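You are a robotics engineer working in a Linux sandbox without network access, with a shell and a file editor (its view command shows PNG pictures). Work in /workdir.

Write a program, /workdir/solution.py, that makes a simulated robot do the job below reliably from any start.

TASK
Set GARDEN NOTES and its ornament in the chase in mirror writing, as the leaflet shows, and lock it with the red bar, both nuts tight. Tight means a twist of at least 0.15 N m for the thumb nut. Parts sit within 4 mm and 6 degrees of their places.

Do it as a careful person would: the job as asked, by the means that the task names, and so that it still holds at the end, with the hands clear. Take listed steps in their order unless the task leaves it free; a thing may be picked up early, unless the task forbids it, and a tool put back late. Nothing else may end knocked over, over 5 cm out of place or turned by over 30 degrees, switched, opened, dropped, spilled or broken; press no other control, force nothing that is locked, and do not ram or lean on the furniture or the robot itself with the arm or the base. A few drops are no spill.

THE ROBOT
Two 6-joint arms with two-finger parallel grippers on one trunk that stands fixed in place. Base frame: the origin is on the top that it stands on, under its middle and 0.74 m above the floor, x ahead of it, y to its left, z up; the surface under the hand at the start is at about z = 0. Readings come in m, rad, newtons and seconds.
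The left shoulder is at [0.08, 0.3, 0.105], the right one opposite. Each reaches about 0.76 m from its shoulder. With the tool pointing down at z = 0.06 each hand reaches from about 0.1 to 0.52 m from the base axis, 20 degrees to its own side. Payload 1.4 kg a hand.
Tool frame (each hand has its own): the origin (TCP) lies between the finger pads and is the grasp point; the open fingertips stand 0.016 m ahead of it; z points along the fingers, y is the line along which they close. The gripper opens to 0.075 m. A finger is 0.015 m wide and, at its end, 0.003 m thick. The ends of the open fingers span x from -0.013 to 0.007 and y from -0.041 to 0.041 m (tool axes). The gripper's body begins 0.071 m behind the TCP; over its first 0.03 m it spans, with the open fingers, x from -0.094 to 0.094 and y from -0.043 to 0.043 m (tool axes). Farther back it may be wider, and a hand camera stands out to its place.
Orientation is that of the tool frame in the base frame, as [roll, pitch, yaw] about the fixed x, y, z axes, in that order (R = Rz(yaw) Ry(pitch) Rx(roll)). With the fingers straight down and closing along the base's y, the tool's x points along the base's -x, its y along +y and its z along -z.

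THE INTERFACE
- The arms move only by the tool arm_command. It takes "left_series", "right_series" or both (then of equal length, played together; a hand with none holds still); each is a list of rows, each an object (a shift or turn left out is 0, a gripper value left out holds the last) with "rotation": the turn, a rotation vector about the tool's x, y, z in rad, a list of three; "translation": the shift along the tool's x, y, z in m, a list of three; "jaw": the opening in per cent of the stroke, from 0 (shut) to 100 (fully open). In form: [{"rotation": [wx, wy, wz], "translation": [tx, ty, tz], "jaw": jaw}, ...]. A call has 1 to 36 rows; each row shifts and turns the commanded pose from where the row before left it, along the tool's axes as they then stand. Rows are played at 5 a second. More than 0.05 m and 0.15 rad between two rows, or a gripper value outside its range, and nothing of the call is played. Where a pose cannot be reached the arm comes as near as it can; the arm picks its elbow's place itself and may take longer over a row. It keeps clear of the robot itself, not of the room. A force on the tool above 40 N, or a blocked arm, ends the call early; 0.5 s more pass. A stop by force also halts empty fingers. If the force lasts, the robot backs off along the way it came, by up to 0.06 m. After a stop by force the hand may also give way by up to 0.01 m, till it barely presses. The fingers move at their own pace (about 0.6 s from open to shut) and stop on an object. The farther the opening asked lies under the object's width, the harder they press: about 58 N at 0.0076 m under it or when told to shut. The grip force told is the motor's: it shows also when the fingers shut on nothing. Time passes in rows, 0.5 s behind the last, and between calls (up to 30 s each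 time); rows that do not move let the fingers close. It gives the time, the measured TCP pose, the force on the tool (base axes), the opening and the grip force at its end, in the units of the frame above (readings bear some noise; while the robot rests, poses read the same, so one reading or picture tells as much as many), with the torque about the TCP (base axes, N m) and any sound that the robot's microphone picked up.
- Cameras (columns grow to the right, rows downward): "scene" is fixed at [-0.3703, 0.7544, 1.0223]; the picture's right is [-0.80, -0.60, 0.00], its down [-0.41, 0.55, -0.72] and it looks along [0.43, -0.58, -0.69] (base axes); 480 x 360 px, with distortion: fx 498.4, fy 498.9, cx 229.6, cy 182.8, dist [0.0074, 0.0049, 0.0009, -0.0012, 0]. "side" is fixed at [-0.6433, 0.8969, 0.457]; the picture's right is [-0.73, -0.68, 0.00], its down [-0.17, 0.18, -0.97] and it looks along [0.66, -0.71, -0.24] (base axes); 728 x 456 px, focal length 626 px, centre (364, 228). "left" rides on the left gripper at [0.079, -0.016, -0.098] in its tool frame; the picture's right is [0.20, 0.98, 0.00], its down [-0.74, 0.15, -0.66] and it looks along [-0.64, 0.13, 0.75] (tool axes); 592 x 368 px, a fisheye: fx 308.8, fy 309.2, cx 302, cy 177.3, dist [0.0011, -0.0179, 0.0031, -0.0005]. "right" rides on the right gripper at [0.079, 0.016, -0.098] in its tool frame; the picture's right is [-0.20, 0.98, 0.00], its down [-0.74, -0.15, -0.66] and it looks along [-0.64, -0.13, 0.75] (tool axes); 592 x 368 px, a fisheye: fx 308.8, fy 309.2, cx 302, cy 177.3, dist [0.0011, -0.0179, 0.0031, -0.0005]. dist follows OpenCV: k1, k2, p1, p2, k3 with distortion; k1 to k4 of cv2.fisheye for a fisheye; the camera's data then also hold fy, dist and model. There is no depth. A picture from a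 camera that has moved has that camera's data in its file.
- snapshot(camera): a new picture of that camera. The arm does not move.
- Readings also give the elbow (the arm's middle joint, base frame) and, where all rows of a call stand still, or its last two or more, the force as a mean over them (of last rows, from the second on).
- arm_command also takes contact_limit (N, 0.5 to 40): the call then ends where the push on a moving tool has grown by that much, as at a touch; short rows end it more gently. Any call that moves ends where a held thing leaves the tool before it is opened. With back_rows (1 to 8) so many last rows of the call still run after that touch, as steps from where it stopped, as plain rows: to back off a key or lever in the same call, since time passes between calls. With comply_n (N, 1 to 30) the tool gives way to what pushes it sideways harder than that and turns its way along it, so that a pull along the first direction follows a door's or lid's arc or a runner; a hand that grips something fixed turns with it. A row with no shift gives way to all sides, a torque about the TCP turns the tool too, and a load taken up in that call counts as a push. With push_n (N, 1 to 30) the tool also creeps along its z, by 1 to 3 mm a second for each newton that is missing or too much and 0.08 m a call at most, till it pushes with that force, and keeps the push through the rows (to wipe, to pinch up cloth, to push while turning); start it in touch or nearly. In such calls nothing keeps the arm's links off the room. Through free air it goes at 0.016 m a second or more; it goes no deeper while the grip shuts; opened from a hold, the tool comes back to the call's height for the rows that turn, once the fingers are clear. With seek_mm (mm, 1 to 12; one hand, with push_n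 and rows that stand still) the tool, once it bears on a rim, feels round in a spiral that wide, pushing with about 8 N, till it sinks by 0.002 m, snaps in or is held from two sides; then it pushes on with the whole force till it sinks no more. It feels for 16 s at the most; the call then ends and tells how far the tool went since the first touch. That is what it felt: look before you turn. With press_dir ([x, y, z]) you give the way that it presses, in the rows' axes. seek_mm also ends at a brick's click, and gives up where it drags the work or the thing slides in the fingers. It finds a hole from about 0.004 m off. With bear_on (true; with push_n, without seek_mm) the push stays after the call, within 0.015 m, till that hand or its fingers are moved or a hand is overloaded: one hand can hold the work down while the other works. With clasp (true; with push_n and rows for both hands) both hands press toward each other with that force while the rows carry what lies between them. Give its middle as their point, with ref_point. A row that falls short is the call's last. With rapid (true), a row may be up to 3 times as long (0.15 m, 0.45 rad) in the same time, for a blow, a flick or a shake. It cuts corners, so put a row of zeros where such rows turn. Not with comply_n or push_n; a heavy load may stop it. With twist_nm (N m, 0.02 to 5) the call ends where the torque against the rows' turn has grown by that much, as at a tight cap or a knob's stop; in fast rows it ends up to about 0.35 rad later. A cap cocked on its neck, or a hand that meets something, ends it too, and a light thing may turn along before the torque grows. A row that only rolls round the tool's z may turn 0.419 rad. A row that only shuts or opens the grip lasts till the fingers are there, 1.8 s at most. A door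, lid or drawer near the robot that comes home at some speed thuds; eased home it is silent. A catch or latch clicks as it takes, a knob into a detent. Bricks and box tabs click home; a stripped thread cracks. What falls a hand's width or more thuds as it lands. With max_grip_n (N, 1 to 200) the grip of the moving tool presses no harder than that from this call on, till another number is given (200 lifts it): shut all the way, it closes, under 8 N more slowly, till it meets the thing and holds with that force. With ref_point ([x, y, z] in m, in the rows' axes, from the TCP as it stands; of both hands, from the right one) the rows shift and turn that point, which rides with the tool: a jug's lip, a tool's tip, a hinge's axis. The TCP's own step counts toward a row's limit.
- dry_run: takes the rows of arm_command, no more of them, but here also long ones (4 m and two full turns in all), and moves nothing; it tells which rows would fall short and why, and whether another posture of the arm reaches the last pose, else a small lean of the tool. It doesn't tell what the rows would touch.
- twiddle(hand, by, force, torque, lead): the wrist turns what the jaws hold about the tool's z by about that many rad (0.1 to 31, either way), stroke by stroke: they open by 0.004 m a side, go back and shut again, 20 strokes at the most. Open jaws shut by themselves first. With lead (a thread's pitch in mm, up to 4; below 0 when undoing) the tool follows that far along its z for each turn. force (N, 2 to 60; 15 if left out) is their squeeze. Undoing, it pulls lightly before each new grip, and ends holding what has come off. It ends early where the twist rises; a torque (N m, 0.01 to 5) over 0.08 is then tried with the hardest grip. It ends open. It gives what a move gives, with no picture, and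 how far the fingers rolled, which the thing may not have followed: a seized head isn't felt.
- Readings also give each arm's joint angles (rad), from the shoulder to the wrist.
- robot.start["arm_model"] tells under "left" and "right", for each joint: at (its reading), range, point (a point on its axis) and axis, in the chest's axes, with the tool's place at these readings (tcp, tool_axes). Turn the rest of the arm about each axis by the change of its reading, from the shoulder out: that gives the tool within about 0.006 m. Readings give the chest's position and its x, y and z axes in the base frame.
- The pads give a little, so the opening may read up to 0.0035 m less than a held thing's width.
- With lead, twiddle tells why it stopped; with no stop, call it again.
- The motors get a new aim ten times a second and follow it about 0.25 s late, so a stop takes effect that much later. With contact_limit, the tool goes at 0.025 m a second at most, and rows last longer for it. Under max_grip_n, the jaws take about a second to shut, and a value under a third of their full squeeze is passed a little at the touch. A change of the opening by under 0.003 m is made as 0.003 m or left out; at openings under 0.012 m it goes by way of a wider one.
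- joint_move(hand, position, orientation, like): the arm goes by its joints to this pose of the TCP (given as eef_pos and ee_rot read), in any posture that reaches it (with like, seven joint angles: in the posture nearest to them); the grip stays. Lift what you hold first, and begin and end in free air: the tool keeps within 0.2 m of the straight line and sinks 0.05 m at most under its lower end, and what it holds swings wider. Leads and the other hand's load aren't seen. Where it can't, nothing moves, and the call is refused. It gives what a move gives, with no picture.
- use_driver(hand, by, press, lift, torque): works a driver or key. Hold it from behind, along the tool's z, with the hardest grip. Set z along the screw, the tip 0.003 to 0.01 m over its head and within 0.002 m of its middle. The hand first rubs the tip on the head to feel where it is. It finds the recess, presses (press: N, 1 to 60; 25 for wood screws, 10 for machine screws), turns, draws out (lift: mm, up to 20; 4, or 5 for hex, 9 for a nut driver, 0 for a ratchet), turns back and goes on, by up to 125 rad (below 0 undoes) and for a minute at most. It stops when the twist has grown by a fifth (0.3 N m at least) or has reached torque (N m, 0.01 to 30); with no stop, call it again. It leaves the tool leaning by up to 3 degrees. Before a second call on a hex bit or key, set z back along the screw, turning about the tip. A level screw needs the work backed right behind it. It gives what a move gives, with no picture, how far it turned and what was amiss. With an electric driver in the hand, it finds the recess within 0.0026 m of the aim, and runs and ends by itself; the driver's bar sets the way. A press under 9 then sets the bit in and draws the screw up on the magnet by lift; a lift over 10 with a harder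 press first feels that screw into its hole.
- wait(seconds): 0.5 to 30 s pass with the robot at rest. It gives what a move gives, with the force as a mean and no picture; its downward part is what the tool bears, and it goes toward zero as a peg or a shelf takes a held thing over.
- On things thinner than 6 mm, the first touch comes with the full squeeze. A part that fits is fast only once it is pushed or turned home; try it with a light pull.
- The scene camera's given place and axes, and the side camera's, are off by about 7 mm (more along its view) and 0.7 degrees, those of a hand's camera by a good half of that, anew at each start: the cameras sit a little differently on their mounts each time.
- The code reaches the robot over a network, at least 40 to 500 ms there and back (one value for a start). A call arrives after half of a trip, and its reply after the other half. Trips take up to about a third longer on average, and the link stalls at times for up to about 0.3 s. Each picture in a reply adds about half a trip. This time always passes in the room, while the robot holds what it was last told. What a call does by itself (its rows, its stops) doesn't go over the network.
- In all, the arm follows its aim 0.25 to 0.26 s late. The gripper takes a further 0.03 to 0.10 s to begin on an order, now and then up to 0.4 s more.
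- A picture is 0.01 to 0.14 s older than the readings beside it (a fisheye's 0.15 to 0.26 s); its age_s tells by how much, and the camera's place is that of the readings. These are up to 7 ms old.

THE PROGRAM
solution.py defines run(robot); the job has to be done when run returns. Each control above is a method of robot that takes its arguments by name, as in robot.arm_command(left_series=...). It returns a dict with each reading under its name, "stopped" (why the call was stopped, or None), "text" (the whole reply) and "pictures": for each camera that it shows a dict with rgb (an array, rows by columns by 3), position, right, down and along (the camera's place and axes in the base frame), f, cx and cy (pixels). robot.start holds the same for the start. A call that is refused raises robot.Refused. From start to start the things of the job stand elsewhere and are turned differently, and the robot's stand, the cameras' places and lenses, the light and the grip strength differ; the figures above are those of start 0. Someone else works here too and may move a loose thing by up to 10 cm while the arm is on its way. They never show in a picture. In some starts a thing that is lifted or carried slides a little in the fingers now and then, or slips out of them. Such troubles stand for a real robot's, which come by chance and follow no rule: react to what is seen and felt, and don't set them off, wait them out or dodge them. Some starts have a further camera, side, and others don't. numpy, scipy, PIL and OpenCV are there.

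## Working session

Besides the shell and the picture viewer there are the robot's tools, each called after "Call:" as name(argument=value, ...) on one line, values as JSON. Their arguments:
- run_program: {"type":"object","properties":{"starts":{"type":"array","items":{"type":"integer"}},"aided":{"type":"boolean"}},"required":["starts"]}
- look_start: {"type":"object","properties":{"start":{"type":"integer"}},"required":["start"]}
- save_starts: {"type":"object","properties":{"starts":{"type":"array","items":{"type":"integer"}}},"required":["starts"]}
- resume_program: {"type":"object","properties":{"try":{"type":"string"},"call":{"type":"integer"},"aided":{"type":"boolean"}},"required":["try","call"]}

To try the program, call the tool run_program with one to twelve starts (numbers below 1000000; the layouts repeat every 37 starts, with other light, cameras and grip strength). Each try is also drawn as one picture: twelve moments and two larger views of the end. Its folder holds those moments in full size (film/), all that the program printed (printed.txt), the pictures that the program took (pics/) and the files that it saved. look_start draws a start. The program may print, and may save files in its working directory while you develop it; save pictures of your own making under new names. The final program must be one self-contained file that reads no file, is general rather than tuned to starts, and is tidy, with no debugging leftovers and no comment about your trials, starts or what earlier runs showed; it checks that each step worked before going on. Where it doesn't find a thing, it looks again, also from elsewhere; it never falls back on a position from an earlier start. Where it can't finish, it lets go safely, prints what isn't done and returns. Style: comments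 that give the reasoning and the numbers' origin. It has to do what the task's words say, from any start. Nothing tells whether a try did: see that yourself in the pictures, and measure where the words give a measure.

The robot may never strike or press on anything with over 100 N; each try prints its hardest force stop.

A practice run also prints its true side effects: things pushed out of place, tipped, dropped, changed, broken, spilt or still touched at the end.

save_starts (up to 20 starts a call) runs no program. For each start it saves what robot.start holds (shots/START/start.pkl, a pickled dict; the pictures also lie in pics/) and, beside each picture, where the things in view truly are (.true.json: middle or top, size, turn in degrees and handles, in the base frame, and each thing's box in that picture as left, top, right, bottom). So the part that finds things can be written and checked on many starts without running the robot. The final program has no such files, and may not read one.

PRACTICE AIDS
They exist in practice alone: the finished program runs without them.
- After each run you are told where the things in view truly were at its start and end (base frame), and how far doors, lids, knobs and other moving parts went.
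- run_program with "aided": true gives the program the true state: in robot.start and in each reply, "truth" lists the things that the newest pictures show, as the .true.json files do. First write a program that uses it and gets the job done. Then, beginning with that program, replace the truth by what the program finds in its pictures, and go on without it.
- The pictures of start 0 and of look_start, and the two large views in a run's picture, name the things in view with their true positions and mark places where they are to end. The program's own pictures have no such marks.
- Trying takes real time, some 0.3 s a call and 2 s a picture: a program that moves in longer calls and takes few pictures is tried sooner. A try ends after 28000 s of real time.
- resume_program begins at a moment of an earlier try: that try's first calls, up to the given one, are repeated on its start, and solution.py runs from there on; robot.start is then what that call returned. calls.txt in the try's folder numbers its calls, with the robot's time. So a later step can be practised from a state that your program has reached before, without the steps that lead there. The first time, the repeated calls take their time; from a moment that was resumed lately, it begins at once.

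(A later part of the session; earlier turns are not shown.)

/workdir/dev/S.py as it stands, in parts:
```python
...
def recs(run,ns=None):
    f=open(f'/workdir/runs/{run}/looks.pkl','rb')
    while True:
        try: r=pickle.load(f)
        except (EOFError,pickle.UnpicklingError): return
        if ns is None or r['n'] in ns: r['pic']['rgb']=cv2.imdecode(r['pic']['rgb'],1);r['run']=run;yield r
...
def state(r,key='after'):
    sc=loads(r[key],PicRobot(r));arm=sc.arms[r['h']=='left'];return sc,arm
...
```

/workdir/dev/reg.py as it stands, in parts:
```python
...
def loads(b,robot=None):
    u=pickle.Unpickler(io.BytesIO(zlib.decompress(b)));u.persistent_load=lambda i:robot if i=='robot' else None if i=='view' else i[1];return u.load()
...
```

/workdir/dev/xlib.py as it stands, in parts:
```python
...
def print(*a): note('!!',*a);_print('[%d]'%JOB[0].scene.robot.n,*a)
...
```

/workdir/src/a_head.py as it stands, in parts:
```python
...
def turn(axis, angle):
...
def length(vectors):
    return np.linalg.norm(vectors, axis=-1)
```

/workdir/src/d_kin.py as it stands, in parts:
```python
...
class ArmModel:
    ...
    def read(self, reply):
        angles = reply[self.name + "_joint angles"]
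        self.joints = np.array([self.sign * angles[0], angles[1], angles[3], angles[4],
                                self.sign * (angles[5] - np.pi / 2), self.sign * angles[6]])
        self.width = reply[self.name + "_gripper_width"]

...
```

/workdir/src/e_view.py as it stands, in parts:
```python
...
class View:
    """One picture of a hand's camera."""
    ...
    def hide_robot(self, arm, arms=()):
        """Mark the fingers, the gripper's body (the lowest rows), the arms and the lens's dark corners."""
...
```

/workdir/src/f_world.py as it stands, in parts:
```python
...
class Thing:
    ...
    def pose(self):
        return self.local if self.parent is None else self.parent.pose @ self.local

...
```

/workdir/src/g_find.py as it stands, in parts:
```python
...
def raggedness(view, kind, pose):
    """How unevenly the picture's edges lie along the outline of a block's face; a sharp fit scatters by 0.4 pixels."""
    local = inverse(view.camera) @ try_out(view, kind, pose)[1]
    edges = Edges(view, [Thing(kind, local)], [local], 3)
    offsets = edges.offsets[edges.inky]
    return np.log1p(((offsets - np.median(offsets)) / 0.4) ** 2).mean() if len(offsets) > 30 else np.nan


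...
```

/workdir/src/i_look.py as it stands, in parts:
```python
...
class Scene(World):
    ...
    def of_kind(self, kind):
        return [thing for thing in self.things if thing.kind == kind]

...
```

Call:
run_program(starts=[243,244,245,246,247,248,249,250,251,252,253,254])

```text
start 243: the program ran to its end; ended at 1432 s after 622 calls; force stops 0; side effects: none; picture: runs/034_start243/film.png
truly, at the start (base frame, m): type chase middle [0.43, -0.01, 0.013], turned -89.0 degrees; spacing stick middle [0.399, 0.169, 0.007], turned -3.0 degrees; letter g block middle [0.433, -0.285, 0.012], turned -60.0 degrees; letter a block middle [0.183, -0.09, 0.012], turned 176.0 degrees; letter r block middle [0.497, -0.276, 0.012], turned 126.0 degrees; letter d block middle [0.513, 0.25, 0.012], turned 0.0 degrees; letter e block middle [0.426, 0.33, 0.012], turned -68.0 degrees; letter n block middle [0.303, -0.125, 0.012], turned -45.0 degrees; spacing stick middle [0.362, 0.237, 0.007], turned 177.0 degrees; letter n block middle [0.26, 0.301, 0.012], turned -90.0 degrees; letter o block middle [0.563, -0.369, 0.012], turned 161.0 degrees; letter t block middle [0.208, 0.25, 0.012], turned -115.0 degrees; letter e block middle [0.157, -0.179, 0.012], turned -22.0 degrees; letter s block middle [0.356, -0.209, 0.012], turned -2.0 degrees; leaf block middle [0.274, 0.058, 0.012], turned -58.0 degrees; spacing stick middle [0.25, -0.306, 0.007], turned 40.0 degrees
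truly, at the end (base frame, m): type chase middle [0.43, -0.01, 0.013], turned -89.0 degrees; spacing stick middle [0.44, -0.009, 0.014], turned -89.0 degrees; letter g block middle [0.468, -0.075, 0.019], turned -89.0 degrees; letter a block middle [0.468, -0.046, 0.019], turned -89.0 degrees; letter r block middle [0.468, -0.018, 0.019], turned -89.0 degrees; letter d block middle [0.468, 0.007, 0.019], turned -89.0 degrees; letter e block middle [0.413, 0.005, 0.019], turned -89.0 degrees; letter n block middle [0.467, 0.056, 0.019], turned -89.0 degrees; spacing stick middle [0.385, -0.009, 0.014], turned 91.0 degrees; letter n block middle [0.413, -0.073, 0.019], turned 91.0 degrees; letter o block middle [0.413, -0.042, 0.019], turned -89.0 degrees; letter t block middle [0.413, -0.016, 0.019], turned -89.0 degrees; letter e block middle [0.467, 0.03, 0.019], turned -89.0 degrees; letter s block middle [0.412, 0.026, 0.019], turned -89.0 degrees; leaf block middle [0.412, 0.054, 0.019], turned -89.0 degrees; spacing stick middle [0.495, -0.008, 0.014], turned -89.0 degrees
[197] G: the G does not lie as it seemed to
[622] The forme is set and locked.

start 244: the program ran to its end; ended at 1756 s after 731 calls; force stops 0; side effects: none; picture: runs/034_start244/film.png
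truly, at the start (base frame, m): type chase middle [0.363, -0.242, 0.013], turned -84.0 degrees; spacing stick middle [0.353, 0.057, 0.007], turned 10.0 degrees; letter g block middle [0.218, -0.29, 0.012], turned 168.0 degrees; letter a block middle [0.288, -0.034, 0.012], turned -107.0 degrees; letter r block middle [0.487, -0.464, 0.012], turned -170.0 degrees; letter d block middle [0.437, -0.047, 0.012], turned -118.0 degrees; letter e block middle [0.49, -0.036, 0.012], turned 167.0 degrees; letter n block middle [0.491, -0.395, 0.012], turned -157.0 degrees; spacing stick middle [0.36, 0.11, 0.007], turned 0.0 degrees; letter n block middle [0.266, 0.171, 0.012], turned 172.0 degrees; letter o block middle [0.38, -0.524, 0.012], turned -71.0 degrees; letter t block middle [0.346, -0.026, 0.012], turned -86.0 degrees; letter e block middle [0.219, -0.373, 0.012], turned 24.0 degrees; letter s block middle [0.442, -0.588, 0.012], turned -26.0 degrees; leaf block middle [0.347, -0.098, 0.012], turned -158.0 degrees; spacing stick middle [0.144, -0.469, 0.007], turned -70.0 degrees
truly, at the end (base frame, m): type chase middle [0.363, -0.242, 0.013], turned -85.0 degrees; spacing stick middle [0.373, -0.24, 0.014], turned -85.0 degrees; letter g block middle [0.407, -0.303, 0.019], turned -85.0 degrees; letter a block middle [0.404, -0.274, 0.019], turned -85.0 degrees; letter r block middle [0.401, -0.247, 0.019], turned -85.0 degrees; letter d block middle [0.399, -0.222, 0.019], turned -85.0 degrees; letter e block middle [0.344, -0.229, 0.019], turned -85.0 degrees; letter n block middle [0.394, -0.173, 0.019], turned -85.0 degrees; spacing stick middle [0.318, -0.246, 0.014], turned -85.0 degrees; letter n block middle [0.352, -0.306, 0.019], turned 95.0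 degrees; letter o block middle [0.349, -0.276, 0.019], turned -85.0 degrees; letter t block middle [0.346, -0.25, 0.019], turned -85.0 degrees; letter e block middle [0.397, -0.199, 0.019], turned -85.0 degrees; letter s block middle [0.342, -0.208, 0.019], turned -85.0 degrees; leaf block middle [0.34, -0.18, 0.019], turned -85.0 degrees; spacing stick middle [0.428, -0.236, 0.014], turned -85.0 degrees
[504] bar: the bar does not go onto the studs
[731] The forme is set and locked.

start 245: the program ran to its end; ended at 1396 s after 580 calls; force stops 0; side effects: none; picture: runs/034_start245/film.png
truly, at the start (base frame, m): type chase middle [0.307, -0.103, 0.013], turned 0.0 degrees; spacing stick middle [0.162, 0.14, 0.007], turned 169.0 degrees; letter g block middle [0.538, -0.3, 0.012], turned 143.0 degrees; letter a block middle [0.375, 0.23, 0.012], turned 60.0 degrees; letter r block middle [0.376, -0.358, 0.012], turned 123.0 degrees; letter d block middle [0.183, 0.054, 0.012], turned 155.0 degrees; letter e block middle [0.365, 0.127, 0.012], turned 104.0 degrees; letter n block middle [0.398, -0.267, 0.012], turned 71.0 degrees; spacing stick middle [0.224, 0.347, 0.007], turned -22.0 degrees; letter n block middle [0.347, 0.071, 0.012], turned 165.0 degrees; letter o block middle [0.456, -0.102, 0.012], turned 64.0 degrees; letter t block middle [0.555, 0.345, 0.012], turned 69.0 degrees; letter e block middle [0.461, 0.037, 0.012], turned -57.0 degrees; letter s block middle [0.339, -0.253, 0.012], turned -36.0 degrees; leaf block middle [0.455, 0.235, 0.012], turned -163.0 degrees; spacing stick middle [0.196, -0.255, 0.007], turned 6.0 degrees
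truly, at the end (base frame, m): type chase middle [0.307, -0.102, 0.013], turned 0.0 degrees; spacing stick middle [0.306, -0.038, 0.014], turned -180.0 degrees; letter g block middle [0.372, -0.065, 0.019], turned 0.0 degrees; letter a block middle [0.343, -0.065, 0.019], turned 0.0 degrees; letter r block middle [0.316, -0.065, 0.019], turned 0.0 degrees; letter d block middle [0.291, -0.065, 0.019], turned 0.0 degrees; letter e block middle [0.268, -0.065, 0.019], turned 0.0 degrees; letter n block middle [0.371, -0.12, 0.019], turned 0.0 degrees; spacing stick middle [0.306, -0.093, 0.014], turned -180.0 degrees; letter n block middle [0.242, -0.065, 0.019], turned 0.0 degrees; letter o block middle [0.34, -0.12, 0.019], turned 0.0 degrees; letter t block middle [0.314, -0.12, 0.019], turned 0.0 degrees; letter e block middle [0.293, -0.12, 0.019], turned 0.0 degrees; letter s block middle [0.272, -0.12, 0.019], turned 0.0 degrees; leaf block middle [0.244, -0.12, 0.019], turned 0.0 degrees; spacing stick middle [0.307, -0.148, 0.014], turned 0.0 degrees
[580] The forme is set and locked.

start 246: the program ran to its end; ended at 1537 s after 619 calls; force stops 0; side effects: none; picture: runs/034_start246/film.png
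truly, at the start (base frame, m): type chase middle [0.375, -0.08, 0.013], turned -90.0 degrees; spacing stick middle [0.256, 0.155, 0.007], turned 78.0 degrees; letter g block middle [0.136, -0.045, 0.012], turned 151.0 degrees; letter a block middle [0.486, 0.076, 0.012], turned -149.0 degrees; letter r block middle [0.221, -0.252, 0.012], turned -103.0 degrees; letter d block middle [0.495, -0.047, 0.012], turned 32.0 degrees; letter e block middle [0.486, 0.132, 0.012], turned 73.0 degrees; letter n block middle [0.151, -0.121, 0.012], turned -141.0 degrees; spacing stick middle [0.368, 0.159, 0.007], turned 82.0 degrees; letter n block middle [0.159, 0.089, 0.012], turned 74.0 degrees; letter o block middle [0.268, -0.328, 0.012], turned -81.0 degrees; letter t block middle [0.536, 0.188, 0.012], turned -26.0 degrees; letter e block middle [0.335, -0.261, 0.012], turned -41.0 degrees; letter s block middle [0.164, -0.341, 0.012], turned -54.0 degrees; leaf block middle [0.405, 0.278, 0.012], turned 19.0 degrees; spacing stick middle [0.387, -0.311, 0.007], turned 87.0 degrees
truly, at the end (base frame, m): type chase middle [0.375, -0.08, 0.013], turned -90.0 degrees; spacing stick middle [0.385, -0.081, 0.014], turned 90.0 degrees; letter g block middle [0.412, -0.145, 0.019], turned -90.0 degrees; letter a block middle [0.412, -0.116, 0.019], turned -90.0 degrees; letter r block middle [0.412, -0.089, 0.019], turned -90.0 degrees; letter d block middle [0.412, -0.064, 0.019], turned -90.0 degrees; letter e block middle [0.357, -0.065, 0.019], turned -90.0 degrees; letter n block middle [0.357, -0.143, 0.019], turned -90.0 degrees; spacing stick middle [0.33, -0.081, 0.014], turned 90.0 degrees; letter n block middle [0.412, -0.015, 0.019], turned 90.0 degrees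; letter o block middle [0.357, -0.113, 0.019], turned 90.0 degrees; letter t block middle [0.357, -0.087, 0.019], turned -90.0 degrees; letter e block middle [0.412, -0.041, 0.019], turned -90.0 degrees; letter s block middle [0.357, -0.045, 0.019], turned -90.0 degrees; leaf block middle [0.357, -0.017, 0.019], turned -90.0 degrees; spacing stick middle [0.44, -0.08, 0.014], turned -90.0 degrees
[619] The forme is set and locked.

start 247: the program ran to its end; ended at 1642 s after 685 calls; force stops 0; side effects: none; picture: runs/034_start247/film.png
truly, at the start (base frame, m): type chase middle [0.386, -0.121, 0.013], turned -94.0 degrees; spacing stick middle [0.247, 0.284, 0.007], turned 179.0 degrees; letter g block middle [0.375, -0.322, 0.012], turned -134.0 degrees; letter a block middle [0.384, 0.158, 0.012], turned -137.0 degrees; letter r block middle [0.216, -0.4, 0.012], turned 173.0 degrees; letter d block middle [0.133, 0.061, 0.012], turned 7.0 degrees; letter e block middle [0.233, 0.169, 0.012], turned -29.0 degrees; letter n block middle [0.28, -0.262, 0.012], turned -139.0 degrees; spacing stick middle [0.322, 0.092, 0.007], turned 8.0 degrees; letter n block middle [0.117, 0.134, 0.012], turned -180.0 degrees; letter o block middle [0.177, -0.114, 0.012], turned 25.0 degrees; letter t block middle [0.458, 0.028, 0.012], turned 56.0 degrees; letter e block middle [0.425, -0.266, 0.012], turned 110.0 degrees; letter s block middle [0.182, -0.286, 0.012], turned -156.0 degrees; leaf block middle [0.342, 0.029, 0.012], turned -71.0 degrees; spacing stick middle [0.475, -0.382, 0.007], turned 72.0 degrees
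truly, at the end (base frame, m): type chase middle [0.386, -0.121, 0.013], turned -94.0 degrees; spacing stick middle [0.341, -0.119, 0.014], turned -94.0 degrees; letter g block middle [0.419, -0.19, 0.019], turned -94.0 degrees; letter a block middle [0.421, -0.16, 0.019], turned -94.0 degrees; letter r block middle [0.422, -0.133, 0.019], turned -94.0 degrees; letter d block middle [0.424, -0.108, 0.019], turned -94.0 degrees; letter e block middle [0.369, -0.106, 0.019], turned -94.0 degrees; letter n block middle [0.427, -0.059, 0.019], turned -94.0 degrees; spacing stick middle [0.396, -0.122, 0.014], turned 86.0 degrees; letter n block middle [0.364, -0.184, 0.019], turned -94.0 degrees; letter o block middle [0.366, -0.153, 0.019], turned 86.0 degrees; letter t block middle [0.368, -0.127, 0.019], turned -94.0 degrees; letter e block middle [0.426, -0.085, 0.019], turned -94.0 degrees; letter s block middle [0.371, -0.085, 0.019], turned -94.0 degrees; leaf block middle [0.372, -0.057, 0.019], turned -94.0 degrees; spacing stick middle [0.45, -0.127, 0.014], turned -94.0 degrees
[520] nut: the nut has slipped
[685] The forme is set and locked.

start 248: the program ran to its end; ended at 1612 s after 695 calls; force stops 0; side effects: none; picture: runs/034_start248/film.png
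truly, at the start (base frame, m): type chase middle [0.395, -0.173, 0.013], turned -94.0 degrees; spacing stick middle [0.343, 0.146, 0.007], turned 4.0 degrees; letter g block middle [0.399, -0.441, 0.012], turned -25.0 degrees; letter a block middle [0.141, 0.068, 0.012], turned 20.0 degrees; letter r block middle [0.133, -0.233, 0.012], turned -16.0 degrees; letter d block middle [0.187, 0.147, 0.012], turned 52.0 degrees; letter e block middle [0.318, 0.094, 0.012], turned 145.0 degrees; letter n block middle [0.288, -0.344, 0.012], turned 139.0 degrees; spacing stick middle [0.4, 0.266, 0.007], turned -170.0 degrees; letter n block middle [0.18, -0.013, 0.012], turned -16.0 degrees; letter o block middle [0.53, -0.467, 0.012], turned -154.0 degrees; letter t block middle [0.495, 0.121, 0.012], turned 74.0 degrees; letter e block middle [0.237, -0.182, 0.012], turned -148.0 degrees; letter s block middle [0.153, -0.109, 0.012], turned 13.0 degrees; leaf block middle [0.547, 0.175, 0.012], turned -151.0 degrees; spacing stick middle [0.208, -0.409, 0.007], turned 80.0 degrees
truly, at the end (base frame, m): type chase middle [0.395, -0.173, 0.013], turned -94.0 degrees; spacing stick middle [0.35, -0.17, 0.014], turned -94.0 degrees; letter g block middle [0.428, -0.242, 0.019], turned -94.0 degrees; letter a block middle [0.43, -0.212, 0.019], turned -94.0 degrees; letter r block middle [0.432, -0.184, 0.019], turned -94.0 degrees; letter d block middle [0.434, -0.159, 0.019], turned -94.0 degrees; letter e block middle [0.379, -0.157, 0.019], turned -94.0 degrees; letter n block middle [0.373, -0.235, 0.019], turned -94.0 degrees; spacing stick middle [0.405, -0.173, 0.014], turned -94.0 degrees; letter n block middle [0.437, -0.111, 0.019], turned 86.0 degrees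; letter o block middle [0.375, -0.204, 0.019], turned 86.0 degrees; letter t block middle [0.377, -0.179, 0.019], turned -94.0 degrees; letter e block middle [0.435, -0.136, 0.019], turned -94.0 degrees; letter s block middle [0.38, -0.136, 0.019], turned -94.0 degrees; leaf block middle [0.382, -0.108, 0.019], turned -94.0 degrees; spacing stick middle [0.46, -0.177, 0.014], turned 86.0 degrees
[695] The forme is set and locked.

start 249: the program ran to its end; ended at 1521 s after 643 calls; force stops 0; side effects: none; picture: runs/034_start249/film.png
truly, at the start (base frame, m): type chase middle [0.373, -0.007, 0.013], turned -95.0 degrees; spacing stick middle [0.24, 0.213, 0.007], turned -173.0 degrees; letter g block middle [0.335, -0.258, 0.012], turned 109.0 degrees; letter a block middle [0.322, -0.173, 0.012], turned -42.0 degrees; letter r block middle [0.249, -0.218, 0.012], turned -46.0 degrees; letter d block middle [0.394, 0.137, 0.012], turned 14.0 degrees; letter e block middle [0.249, 0.135, 0.012], turned -84.0 degrees; letter n block middle [0.428, -0.196, 0.012], turned 23.0 degrees; spacing stick middle [0.301, 0.309, 0.007], turned 19.0 degrees; letter n block middle [0.157, 0.062, 0.012], turned 16.0 degrees; letter o block middle [0.162, -0.292, 0.012], turned -3.0 degrees; letter t block middle [0.478, 0.186, 0.012], turned 49.0 degrees; letter e block middle [0.386, -0.301, 0.012], turned -170.0 degrees; letter s block middle [0.255, -0.325, 0.012], turned 74.0 degrees; leaf block middle [0.513, 0.297, 0.012], turned 163.0 degrees; spacing stick middle [0.459, -0.317, 0.007], turned 64.0 degrees
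truly, at the end (base frame, m): type chase middle [0.373, -0.007, 0.013], turned -95.0 degrees; spacing stick middle [0.383, -0.007, 0.014], turned 85.0 degrees; letter g block middle [0.405, -0.076, 0.019], turned -95.0 degrees; letter a block middle [0.407, -0.047, 0.019], turned -95.0 degrees; letter r block middle [0.41, -0.019, 0.019], turned -95.0 degrees; letter d block middle [0.412, 0.006, 0.019], turned -95.0 degrees; letter e block middle [0.414, 0.029, 0.019], turned -95.0 degrees; letter n block middle [0.35, -0.069, 0.019], turned 85.0 degrees; spacing stick middle [0.438, -0.012, 0.014], turned -95.0 degrees; letter n block middle [0.416, 0.054, 0.019], turned 85.0 degrees; letter o block middle [0.353, -0.038, 0.019], turned -95.0 degrees; letter t block middle [0.355, -0.013, 0.019], turned -95.0 degrees; letter e block middle [0.357, 0.009, 0.019], turned -95.0 degrees; letter s block middle [0.358, 0.03, 0.019], turned -95.0 degrees; leaf block middle [0.361, 0.058, 0.019], turned 85.0 degrees; spacing stick middle [0.328, -0.003, 0.014], turned 85.0 degrees
[317] O: the right hand stays 6 mm short
[356] O: the right hand stays 6 mm short
[374] O: the right hand stays 7 mm short
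[643] The forme is set and locked.

start 250: the program ran to its end; ended at 1541 s after 635 calls; force stops 0; side effects: none; picture: runs/034_start250/film.png
truly, at the start (base frame, m): type chase middle [0.316, -0.127, 0.013], turned -91.0 degrees; spacing stick middle [0.314, 0.113, 0.007], turned 9.0 degrees; letter g block middle [0.177, -0.474, 0.012], turned -111.0 degrees; letter a block middle [0.069, 0.059, 0.012], turned 23.0 degrees; letter r block middle [0.243, -0.453, 0.012], turned -142.0 degrees; letter d block middle [0.385, 0.252, 0.012], turned 79.0 degrees; letter e block middle [0.437, -0.147, 0.012], turned -94.0 degrees; letter n block middle [0.408, -0.334, 0.012], turned 5.0 degrees; spacing stick middle [0.189, 0.21, 0.007], turned 8.0 degrees; letter n block middle [0.109, -0.009, 0.012], turned 96.0 degrees; letter o block middle [0.188, -0.403, 0.012], turned -99.0 degrees; letter t block middle [0.443, -0.002, 0.012], turned -67.0 degrees; letter e block middle [0.113, -0.154, 0.012], turned 108.0 degrees; letter s block middle [0.412, -0.428, 0.012], turned -13.0 degrees; leaf block middle [0.506, 0.138, 0.012], turned -122.0 degrees; spacing stick middle [0.257, -0.32, 0.007], turned 87.0 degrees
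truly, at the end (base frame, m): type chase middle [0.316, -0.127, 0.013], turned -91.0 degrees; spacing stick middle [0.325, -0.128, 0.014], turned 89.0 degrees; letter g block middle [0.351, -0.194, 0.019], turned -91.0 degrees; letter a block middle [0.352, -0.165, 0.019], turned -91.0 degrees; letter r block middle [0.353, -0.137, 0.019], turned -91.0 degrees; letter d block middle [0.353, -0.112, 0.019], turned -91.0 degrees; letter e block middle [0.354, -0.089, 0.019], turned -91.0 degrees; letter n block middle [0.355, -0.063, 0.019], turned 89.0 degrees; spacing stick middle [0.27, -0.127, 0.014], turned -92.0 degrees; letter n block middle [0.296, -0.19, 0.019], turned 89.0 degrees; letter o block middle [0.297, -0.16, 0.019], turned 89.0 degrees; letter t block middle [0.298, -0.134, 0.019], turned -91.0 degrees; letter e block middle [0.298, -0.112, 0.019], turned -91.0 degrees; letter s block middle [0.299, -0.092, 0.019], turned -91.0 degrees; leaf block middle [0.3, -0.063, 0.019], turned -91.0 degrees; spacing stick middle [0.38, -0.128, 0.014], turned -91.0 degrees
[635] The forme is set and locked.

start 251: the program ran to its end; ended at 1617 s after 676 calls; force stops 0; side effects: none; picture: runs/034_start251/film.png
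truly, at the start (base frame, m): type chase middle [0.429, -0.014, 0.013], turned -91.0 degrees; spacing stick middle [0.385, 0.219, 0.007], turned -5.0 degrees; letter g block middle [0.267, 0.123, 0.012], turned 106.0 degrees; letter a block middle [0.356, 0.145, 0.012], turned -52.0 degrees; letter r block middle [0.344, -0.241, 0.012], turned 126.0 degrees; letter d block middle [0.248, -0.238, 0.012], turned 113.0 degrees; letter e block middle [0.45, 0.298, 0.012], turned -173.0 degrees; letter n block middle [0.446, -0.161, 0.012], turned 67.0 degrees; spacing stick middle [0.514, 0.353, 0.007], turned 177.0 degrees; letter n block middle [0.102, 0.171, 0.012], turned 5.0 degrees; letter o block middle [0.234, -0.124, 0.012], turned 123.0 degrees; letter t block middle [0.441, 0.16, 0.012], turned -171.0 degrees; letter e block middle [0.122, -0.026, 0.012], turned -142.0 degrees; letter s block middle [0.132, -0.117, 0.012], turned 15.0 degrees; leaf block middle [0.284, 0.281, 0.012], turned 7.0 degrees; spacing stick middle [0.374, -0.342, 0.007], turned -166.0 degrees
truly, at the end (base frame, m): type chase middle [0.429, -0.014, 0.013], turned -91.0 degrees; spacing stick middle [0.439, -0.013, 0.014], turned -91.0 degrees; letter g block middle [0.465, -0.08, 0.019], turned -91.0 degrees; letter a block middle [0.465, -0.051, 0.019], turned -91.0 degrees; letter r block middle [0.466, -0.024, 0.019], turned -91.0 degrees; letter d block middle [0.467, 0.001, 0.019], turned -91.0 degrees; letter e block middle [0.412, 0.001, 0.019], turned -91.0 degrees; letter n block middle [0.468, 0.05, 0.019], turned 89.0 degrees; spacing stick middle [0.384, -0.012, 0.014], turned 89.0 degrees; letter n block middle [0.41, -0.077, 0.019], turned 89.0 degrees; letter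 o block middle [0.411, -0.046, 0.019], turned -91.0 degrees; letter t block middle [0.411, -0.02, 0.019], turned -91.0 degrees; letter e block middle [0.467, 0.024, 0.019], turned -91.0 degrees; letter s block middle [0.412, 0.022, 0.019], turned -91.0 degrees; leaf block middle [0.413, 0.05, 0.019], turned -91.0 degrees; spacing stick middle [0.494, -0.016, 0.014], turned -91.0 degrees
[410] The aim could not be set anew: it found no way there; nothing moved
[413] The aim could not be set anew: it found no way there; nothing moved
[416] The aim could not be set anew: it found no way there; nothing moved
[419] The aim could not be set anew: it found no way there; nothing moved
[420] The aim could not be set anew: it found no way there; nothing moved
[422] The aim could not be set anew: it found no way there; nothing moved
[423] The aim could not be set anew: it found no way there; nothing moved
[425] The aim could not be set anew: it found no way there; nothing moved
[426] The aim could not be set anew: it found no way there; nothing moved
[428] The aim could not be set anew: it found no way there; nothing moved
[429] The aim could not be set anew: it found no way there; nothing moved
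[429] N: the right hand stays 10 mm short
[676] The forme is set and locked.

start 252: the program ran to its end; ended at 1517 s after 662 calls; force stops 0; side effects: none; picture: runs/034_start252/film.png
truly, at the start (base frame, m): type chase middle [0.395, -0.133, 0.013], turned 6.0 degrees; spacing stick middle [0.304, 0.214, 0.007], turned -177.0 degrees; letter g block middle [0.251, -0.245, 0.012], turned 60.0 degrees; letter a block middle [0.46, 0.175, 0.012], turned 154.0 degrees; letter r block middle [0.342, -0.288, 0.012], turned 75.0 degrees; letter d block middle [0.251, 0.107, 0.012], turned 105.0 degrees; letter e block middle [0.365, 0.124, 0.012], turned -173.0 degrees; letter n block middle [0.442, -0.388, 0.012], turned 106.0 degrees; spacing stick middle [0.254, 0.292, 0.007], turned -1.0 degrees; letter n block middle [0.135, 0.081, 0.012], turned -113.0 degrees; letter o block middle [0.205, -0.46, 0.012], turned -44.0 degrees; letter t block middle [0.147, -0.041, 0.012], turned -126.0 degrees; letter e block middle [0.219, -0.312, 0.012], turned -160.0 degrees; letter s block middle [0.322, -0.443, 0.012], turned -2.0 degrees; leaf block middle [0.212, 0.027, 0.012], turned 141.0 degrees; spacing stick middle [0.576, -0.417, 0.007], turned 0.0 degrees
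truly, at the end (base frame, m): type chase middle [0.395, -0.133, 0.013], turned 6.0 degrees; spacing stick middle [0.4, -0.178, 0.014], turned -174.0 degrees; letter g block middle [0.456, -0.089, 0.019], turned 6.0 degrees; letter a block middle [0.427, -0.092, 0.019], turned 6.0 degrees; letter r block middle [0.4, -0.095, 0.019], turned 6.0 degrees; letter d block middle [0.375, -0.098, 0.019], turned 6.0 degrees; letter e block middle [0.382, -0.152, 0.019], turned 6.0 degrees; letter n block middle [0.326, -0.103, 0.019], turned 6.0 degrees; spacing stick middle [0.394, -0.123, 0.014], turned -174.0 degrees; letter n block middle [0.46, -0.144, 0.019], turned -174.0 degrees; letter o block middle [0.43, -0.147, 0.019], turned 6.0 degrees; letter t block middle [0.404, -0.15, 0.019], turned 6.0 degrees; letter e block middle [0.352, -0.1, 0.019], turned 6.0 degrees; letter s block middle [0.362, -0.155, 0.019], turned 6.0 degrees; leaf block middle [0.334, -0.158, 0.019], turned 6.0 degrees; spacing stick middle [0.387, -0.069, 0.014], turned 6.0 degrees
[662] The forme is set and locked.

start 253: the program ran to its end; ended at 1420 s after 612 calls; force stops 0; side effects: none; picture: runs/034_start253/film.png
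truly, at the start (base frame, m): type chase middle [0.375, -0.03, 0.013], turned -90.0 degrees; spacing stick middle [0.376, 0.288, 0.007], turned -180.0 degrees; letter g block middle [0.317, -0.202, 0.012], turned 167.0 degrees; letter a block middle [0.35, 0.204, 0.012], turned -42.0 degrees; letter r block middle [0.359, -0.301, 0.012], turned -61.0 degrees; letter d block middle [0.226, 0.35, 0.012], turned -136.0 degrees; letter e block middle [0.171, -0.048, 0.012], turned -100.0 degrees; letter n block middle [0.387, -0.179, 0.012], turned 50.0 degrees; spacing stick middle [0.381, 0.367, 0.007], turned 26.0 degrees; letter n block middle [0.201, 0.201, 0.012], turned 44.0 degrees; letter o block middle [0.403, 0.143, 0.012], turned 177.0 degrees; letter t block middle [0.463, 0.118, 0.012], turned 0.0 degrees; letter e block middle [0.228, -0.232, 0.012], turned -127.0 degrees; letter s block middle [0.227, -0.139, 0.012], turned 38.0 degrees; leaf block middle [0.594, 0.143, 0.012], turned 103.0 degrees; spacing stick middle [0.395, -0.391, 0.007], turned -158.0 degrees
truly, at the end (base frame, m): type chase middle [0.375, -0.03, 0.013], turned -90.0 degrees; spacing stick middle [0.439, -0.03, 0.014], turned 90.0 degrees; letter g block middle [0.412, -0.096, 0.019], turned -90.0 degrees; letter a block middle [0.412, -0.067, 0.019], turned -90.0 degrees; letter r block middle [0.412, -0.039, 0.019], turned -90.0 degrees; letter d block middle [0.412, -0.014, 0.019], turned -90.0 degrees; letter e block middle [0.412, 0.009, 0.019], turned -90.0 degrees; letter n block middle [0.357, -0.094, 0.019], turned 90.0 degrees; spacing stick middle [0.384, -0.029, 0.014], turned -90.0 degrees; letter n block middle [0.412, 0.035, 0.019], turned -90.0 degrees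; letter o block middle [0.357, -0.063, 0.019], turned 90.0 degrees; letter t block middle [0.357, -0.037, 0.019], turned -90.0 degrees; letter e block middle [0.357, -0.015, 0.019], turned -90.0 degrees; letter s block middle [0.357, 0.006, 0.019], turned -90.0 degrees; leaf block middle [0.357, 0.034, 0.019], turned 90.0 degrees; spacing stick middle [0.329, -0.031, 0.014], turned -90.0 degrees
[405] stick: the stick has slipped
[612] The forme is set and locked.

start 254: the program ran to its end; ended at 1628 s after 698 calls; force stops 0; side effects: none; picture: runs/034_start254/film.png
truly, at the start (base frame, m): type chase middle [0.361, -0.036, 0.013], turned -100.0 degrees; spacing stick middle [0.357, 0.238, 0.007], turned -8.0 degrees; letter g block middle [0.205, -0.052, 0.012], turned -180.0 degrees; letter a block middle [0.471, 0.178, 0.012], turned 160.0 degrees; letter r block middle [0.334, -0.271, 0.012], turned 104.0 degrees; letter d block middle [0.497, 0.052, 0.012], turned -23.0 degrees; letter e block middle [0.164, 0.268, 0.012], turned -54.0 degrees; letter n block middle [0.154, -0.263, 0.012], turned 125.0 degrees; spacing stick middle [0.352, 0.311, 0.007], turned -6.0 degrees; letter n block middle [0.494, 0.239, 0.012], turned 154.0 degrees; letter o block middle [0.127, -0.095, 0.012], turned -50.0 degrees; letter t block middle [0.323, 0.144, 0.012], turned -163.0 degrees; letter e block middle [0.252, -0.335, 0.012], turned -20.0 degrees; letter s block middle [0.484, -0.264, 0.012], turned -169.0 degrees; leaf block middle [0.575, 0.266, 0.012], turned -160.0 degrees; spacing stick middle [0.409, -0.3, 0.007], turned 84.0 degrees
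truly, at the end (base frame, m): type chase middle [0.361, -0.035, 0.013], turned -101.0 degrees; spacing stick middle [0.371, -0.037, 0.014], turned -101.0 degrees; letter g block middle [0.386, -0.107, 0.019], turned -101.0 degrees; letter a block middle [0.391, -0.078, 0.019], turned -101.0 degrees; letter r block middle [0.396, -0.051, 0.019], turned -101.0 degrees; letter d block middle [0.401, -0.026, 0.019], turned -101.0 degrees; letter e block middle [0.346, -0.018, 0.019], turned -101.0 degrees; letter n block middle [0.332, -0.095, 0.019], turned 79.0 degrees; spacing stick middle [0.317, -0.028, 0.014], turned -101.0 degrees; letter n block middle [0.41, 0.022, 0.019], turned 79.0 degrees; letter o block middle [0.338, -0.064, 0.019], turned 79.0 degrees; letter t block middle [0.343, -0.039, 0.019], turned -101.0 degrees; letter e block middle [0.405, -0.004, 0.019], turned -101.0 degrees; letter s block middle [0.35, 0.003, 0.019], turned -101.0 degrees; leaf block middle [0.355, 0.03, 0.019], turned -101.0 degrees; spacing stick middle [0.425, -0.047, 0.014], turned -101.0 degrees
[698] The forme is set and locked.
```

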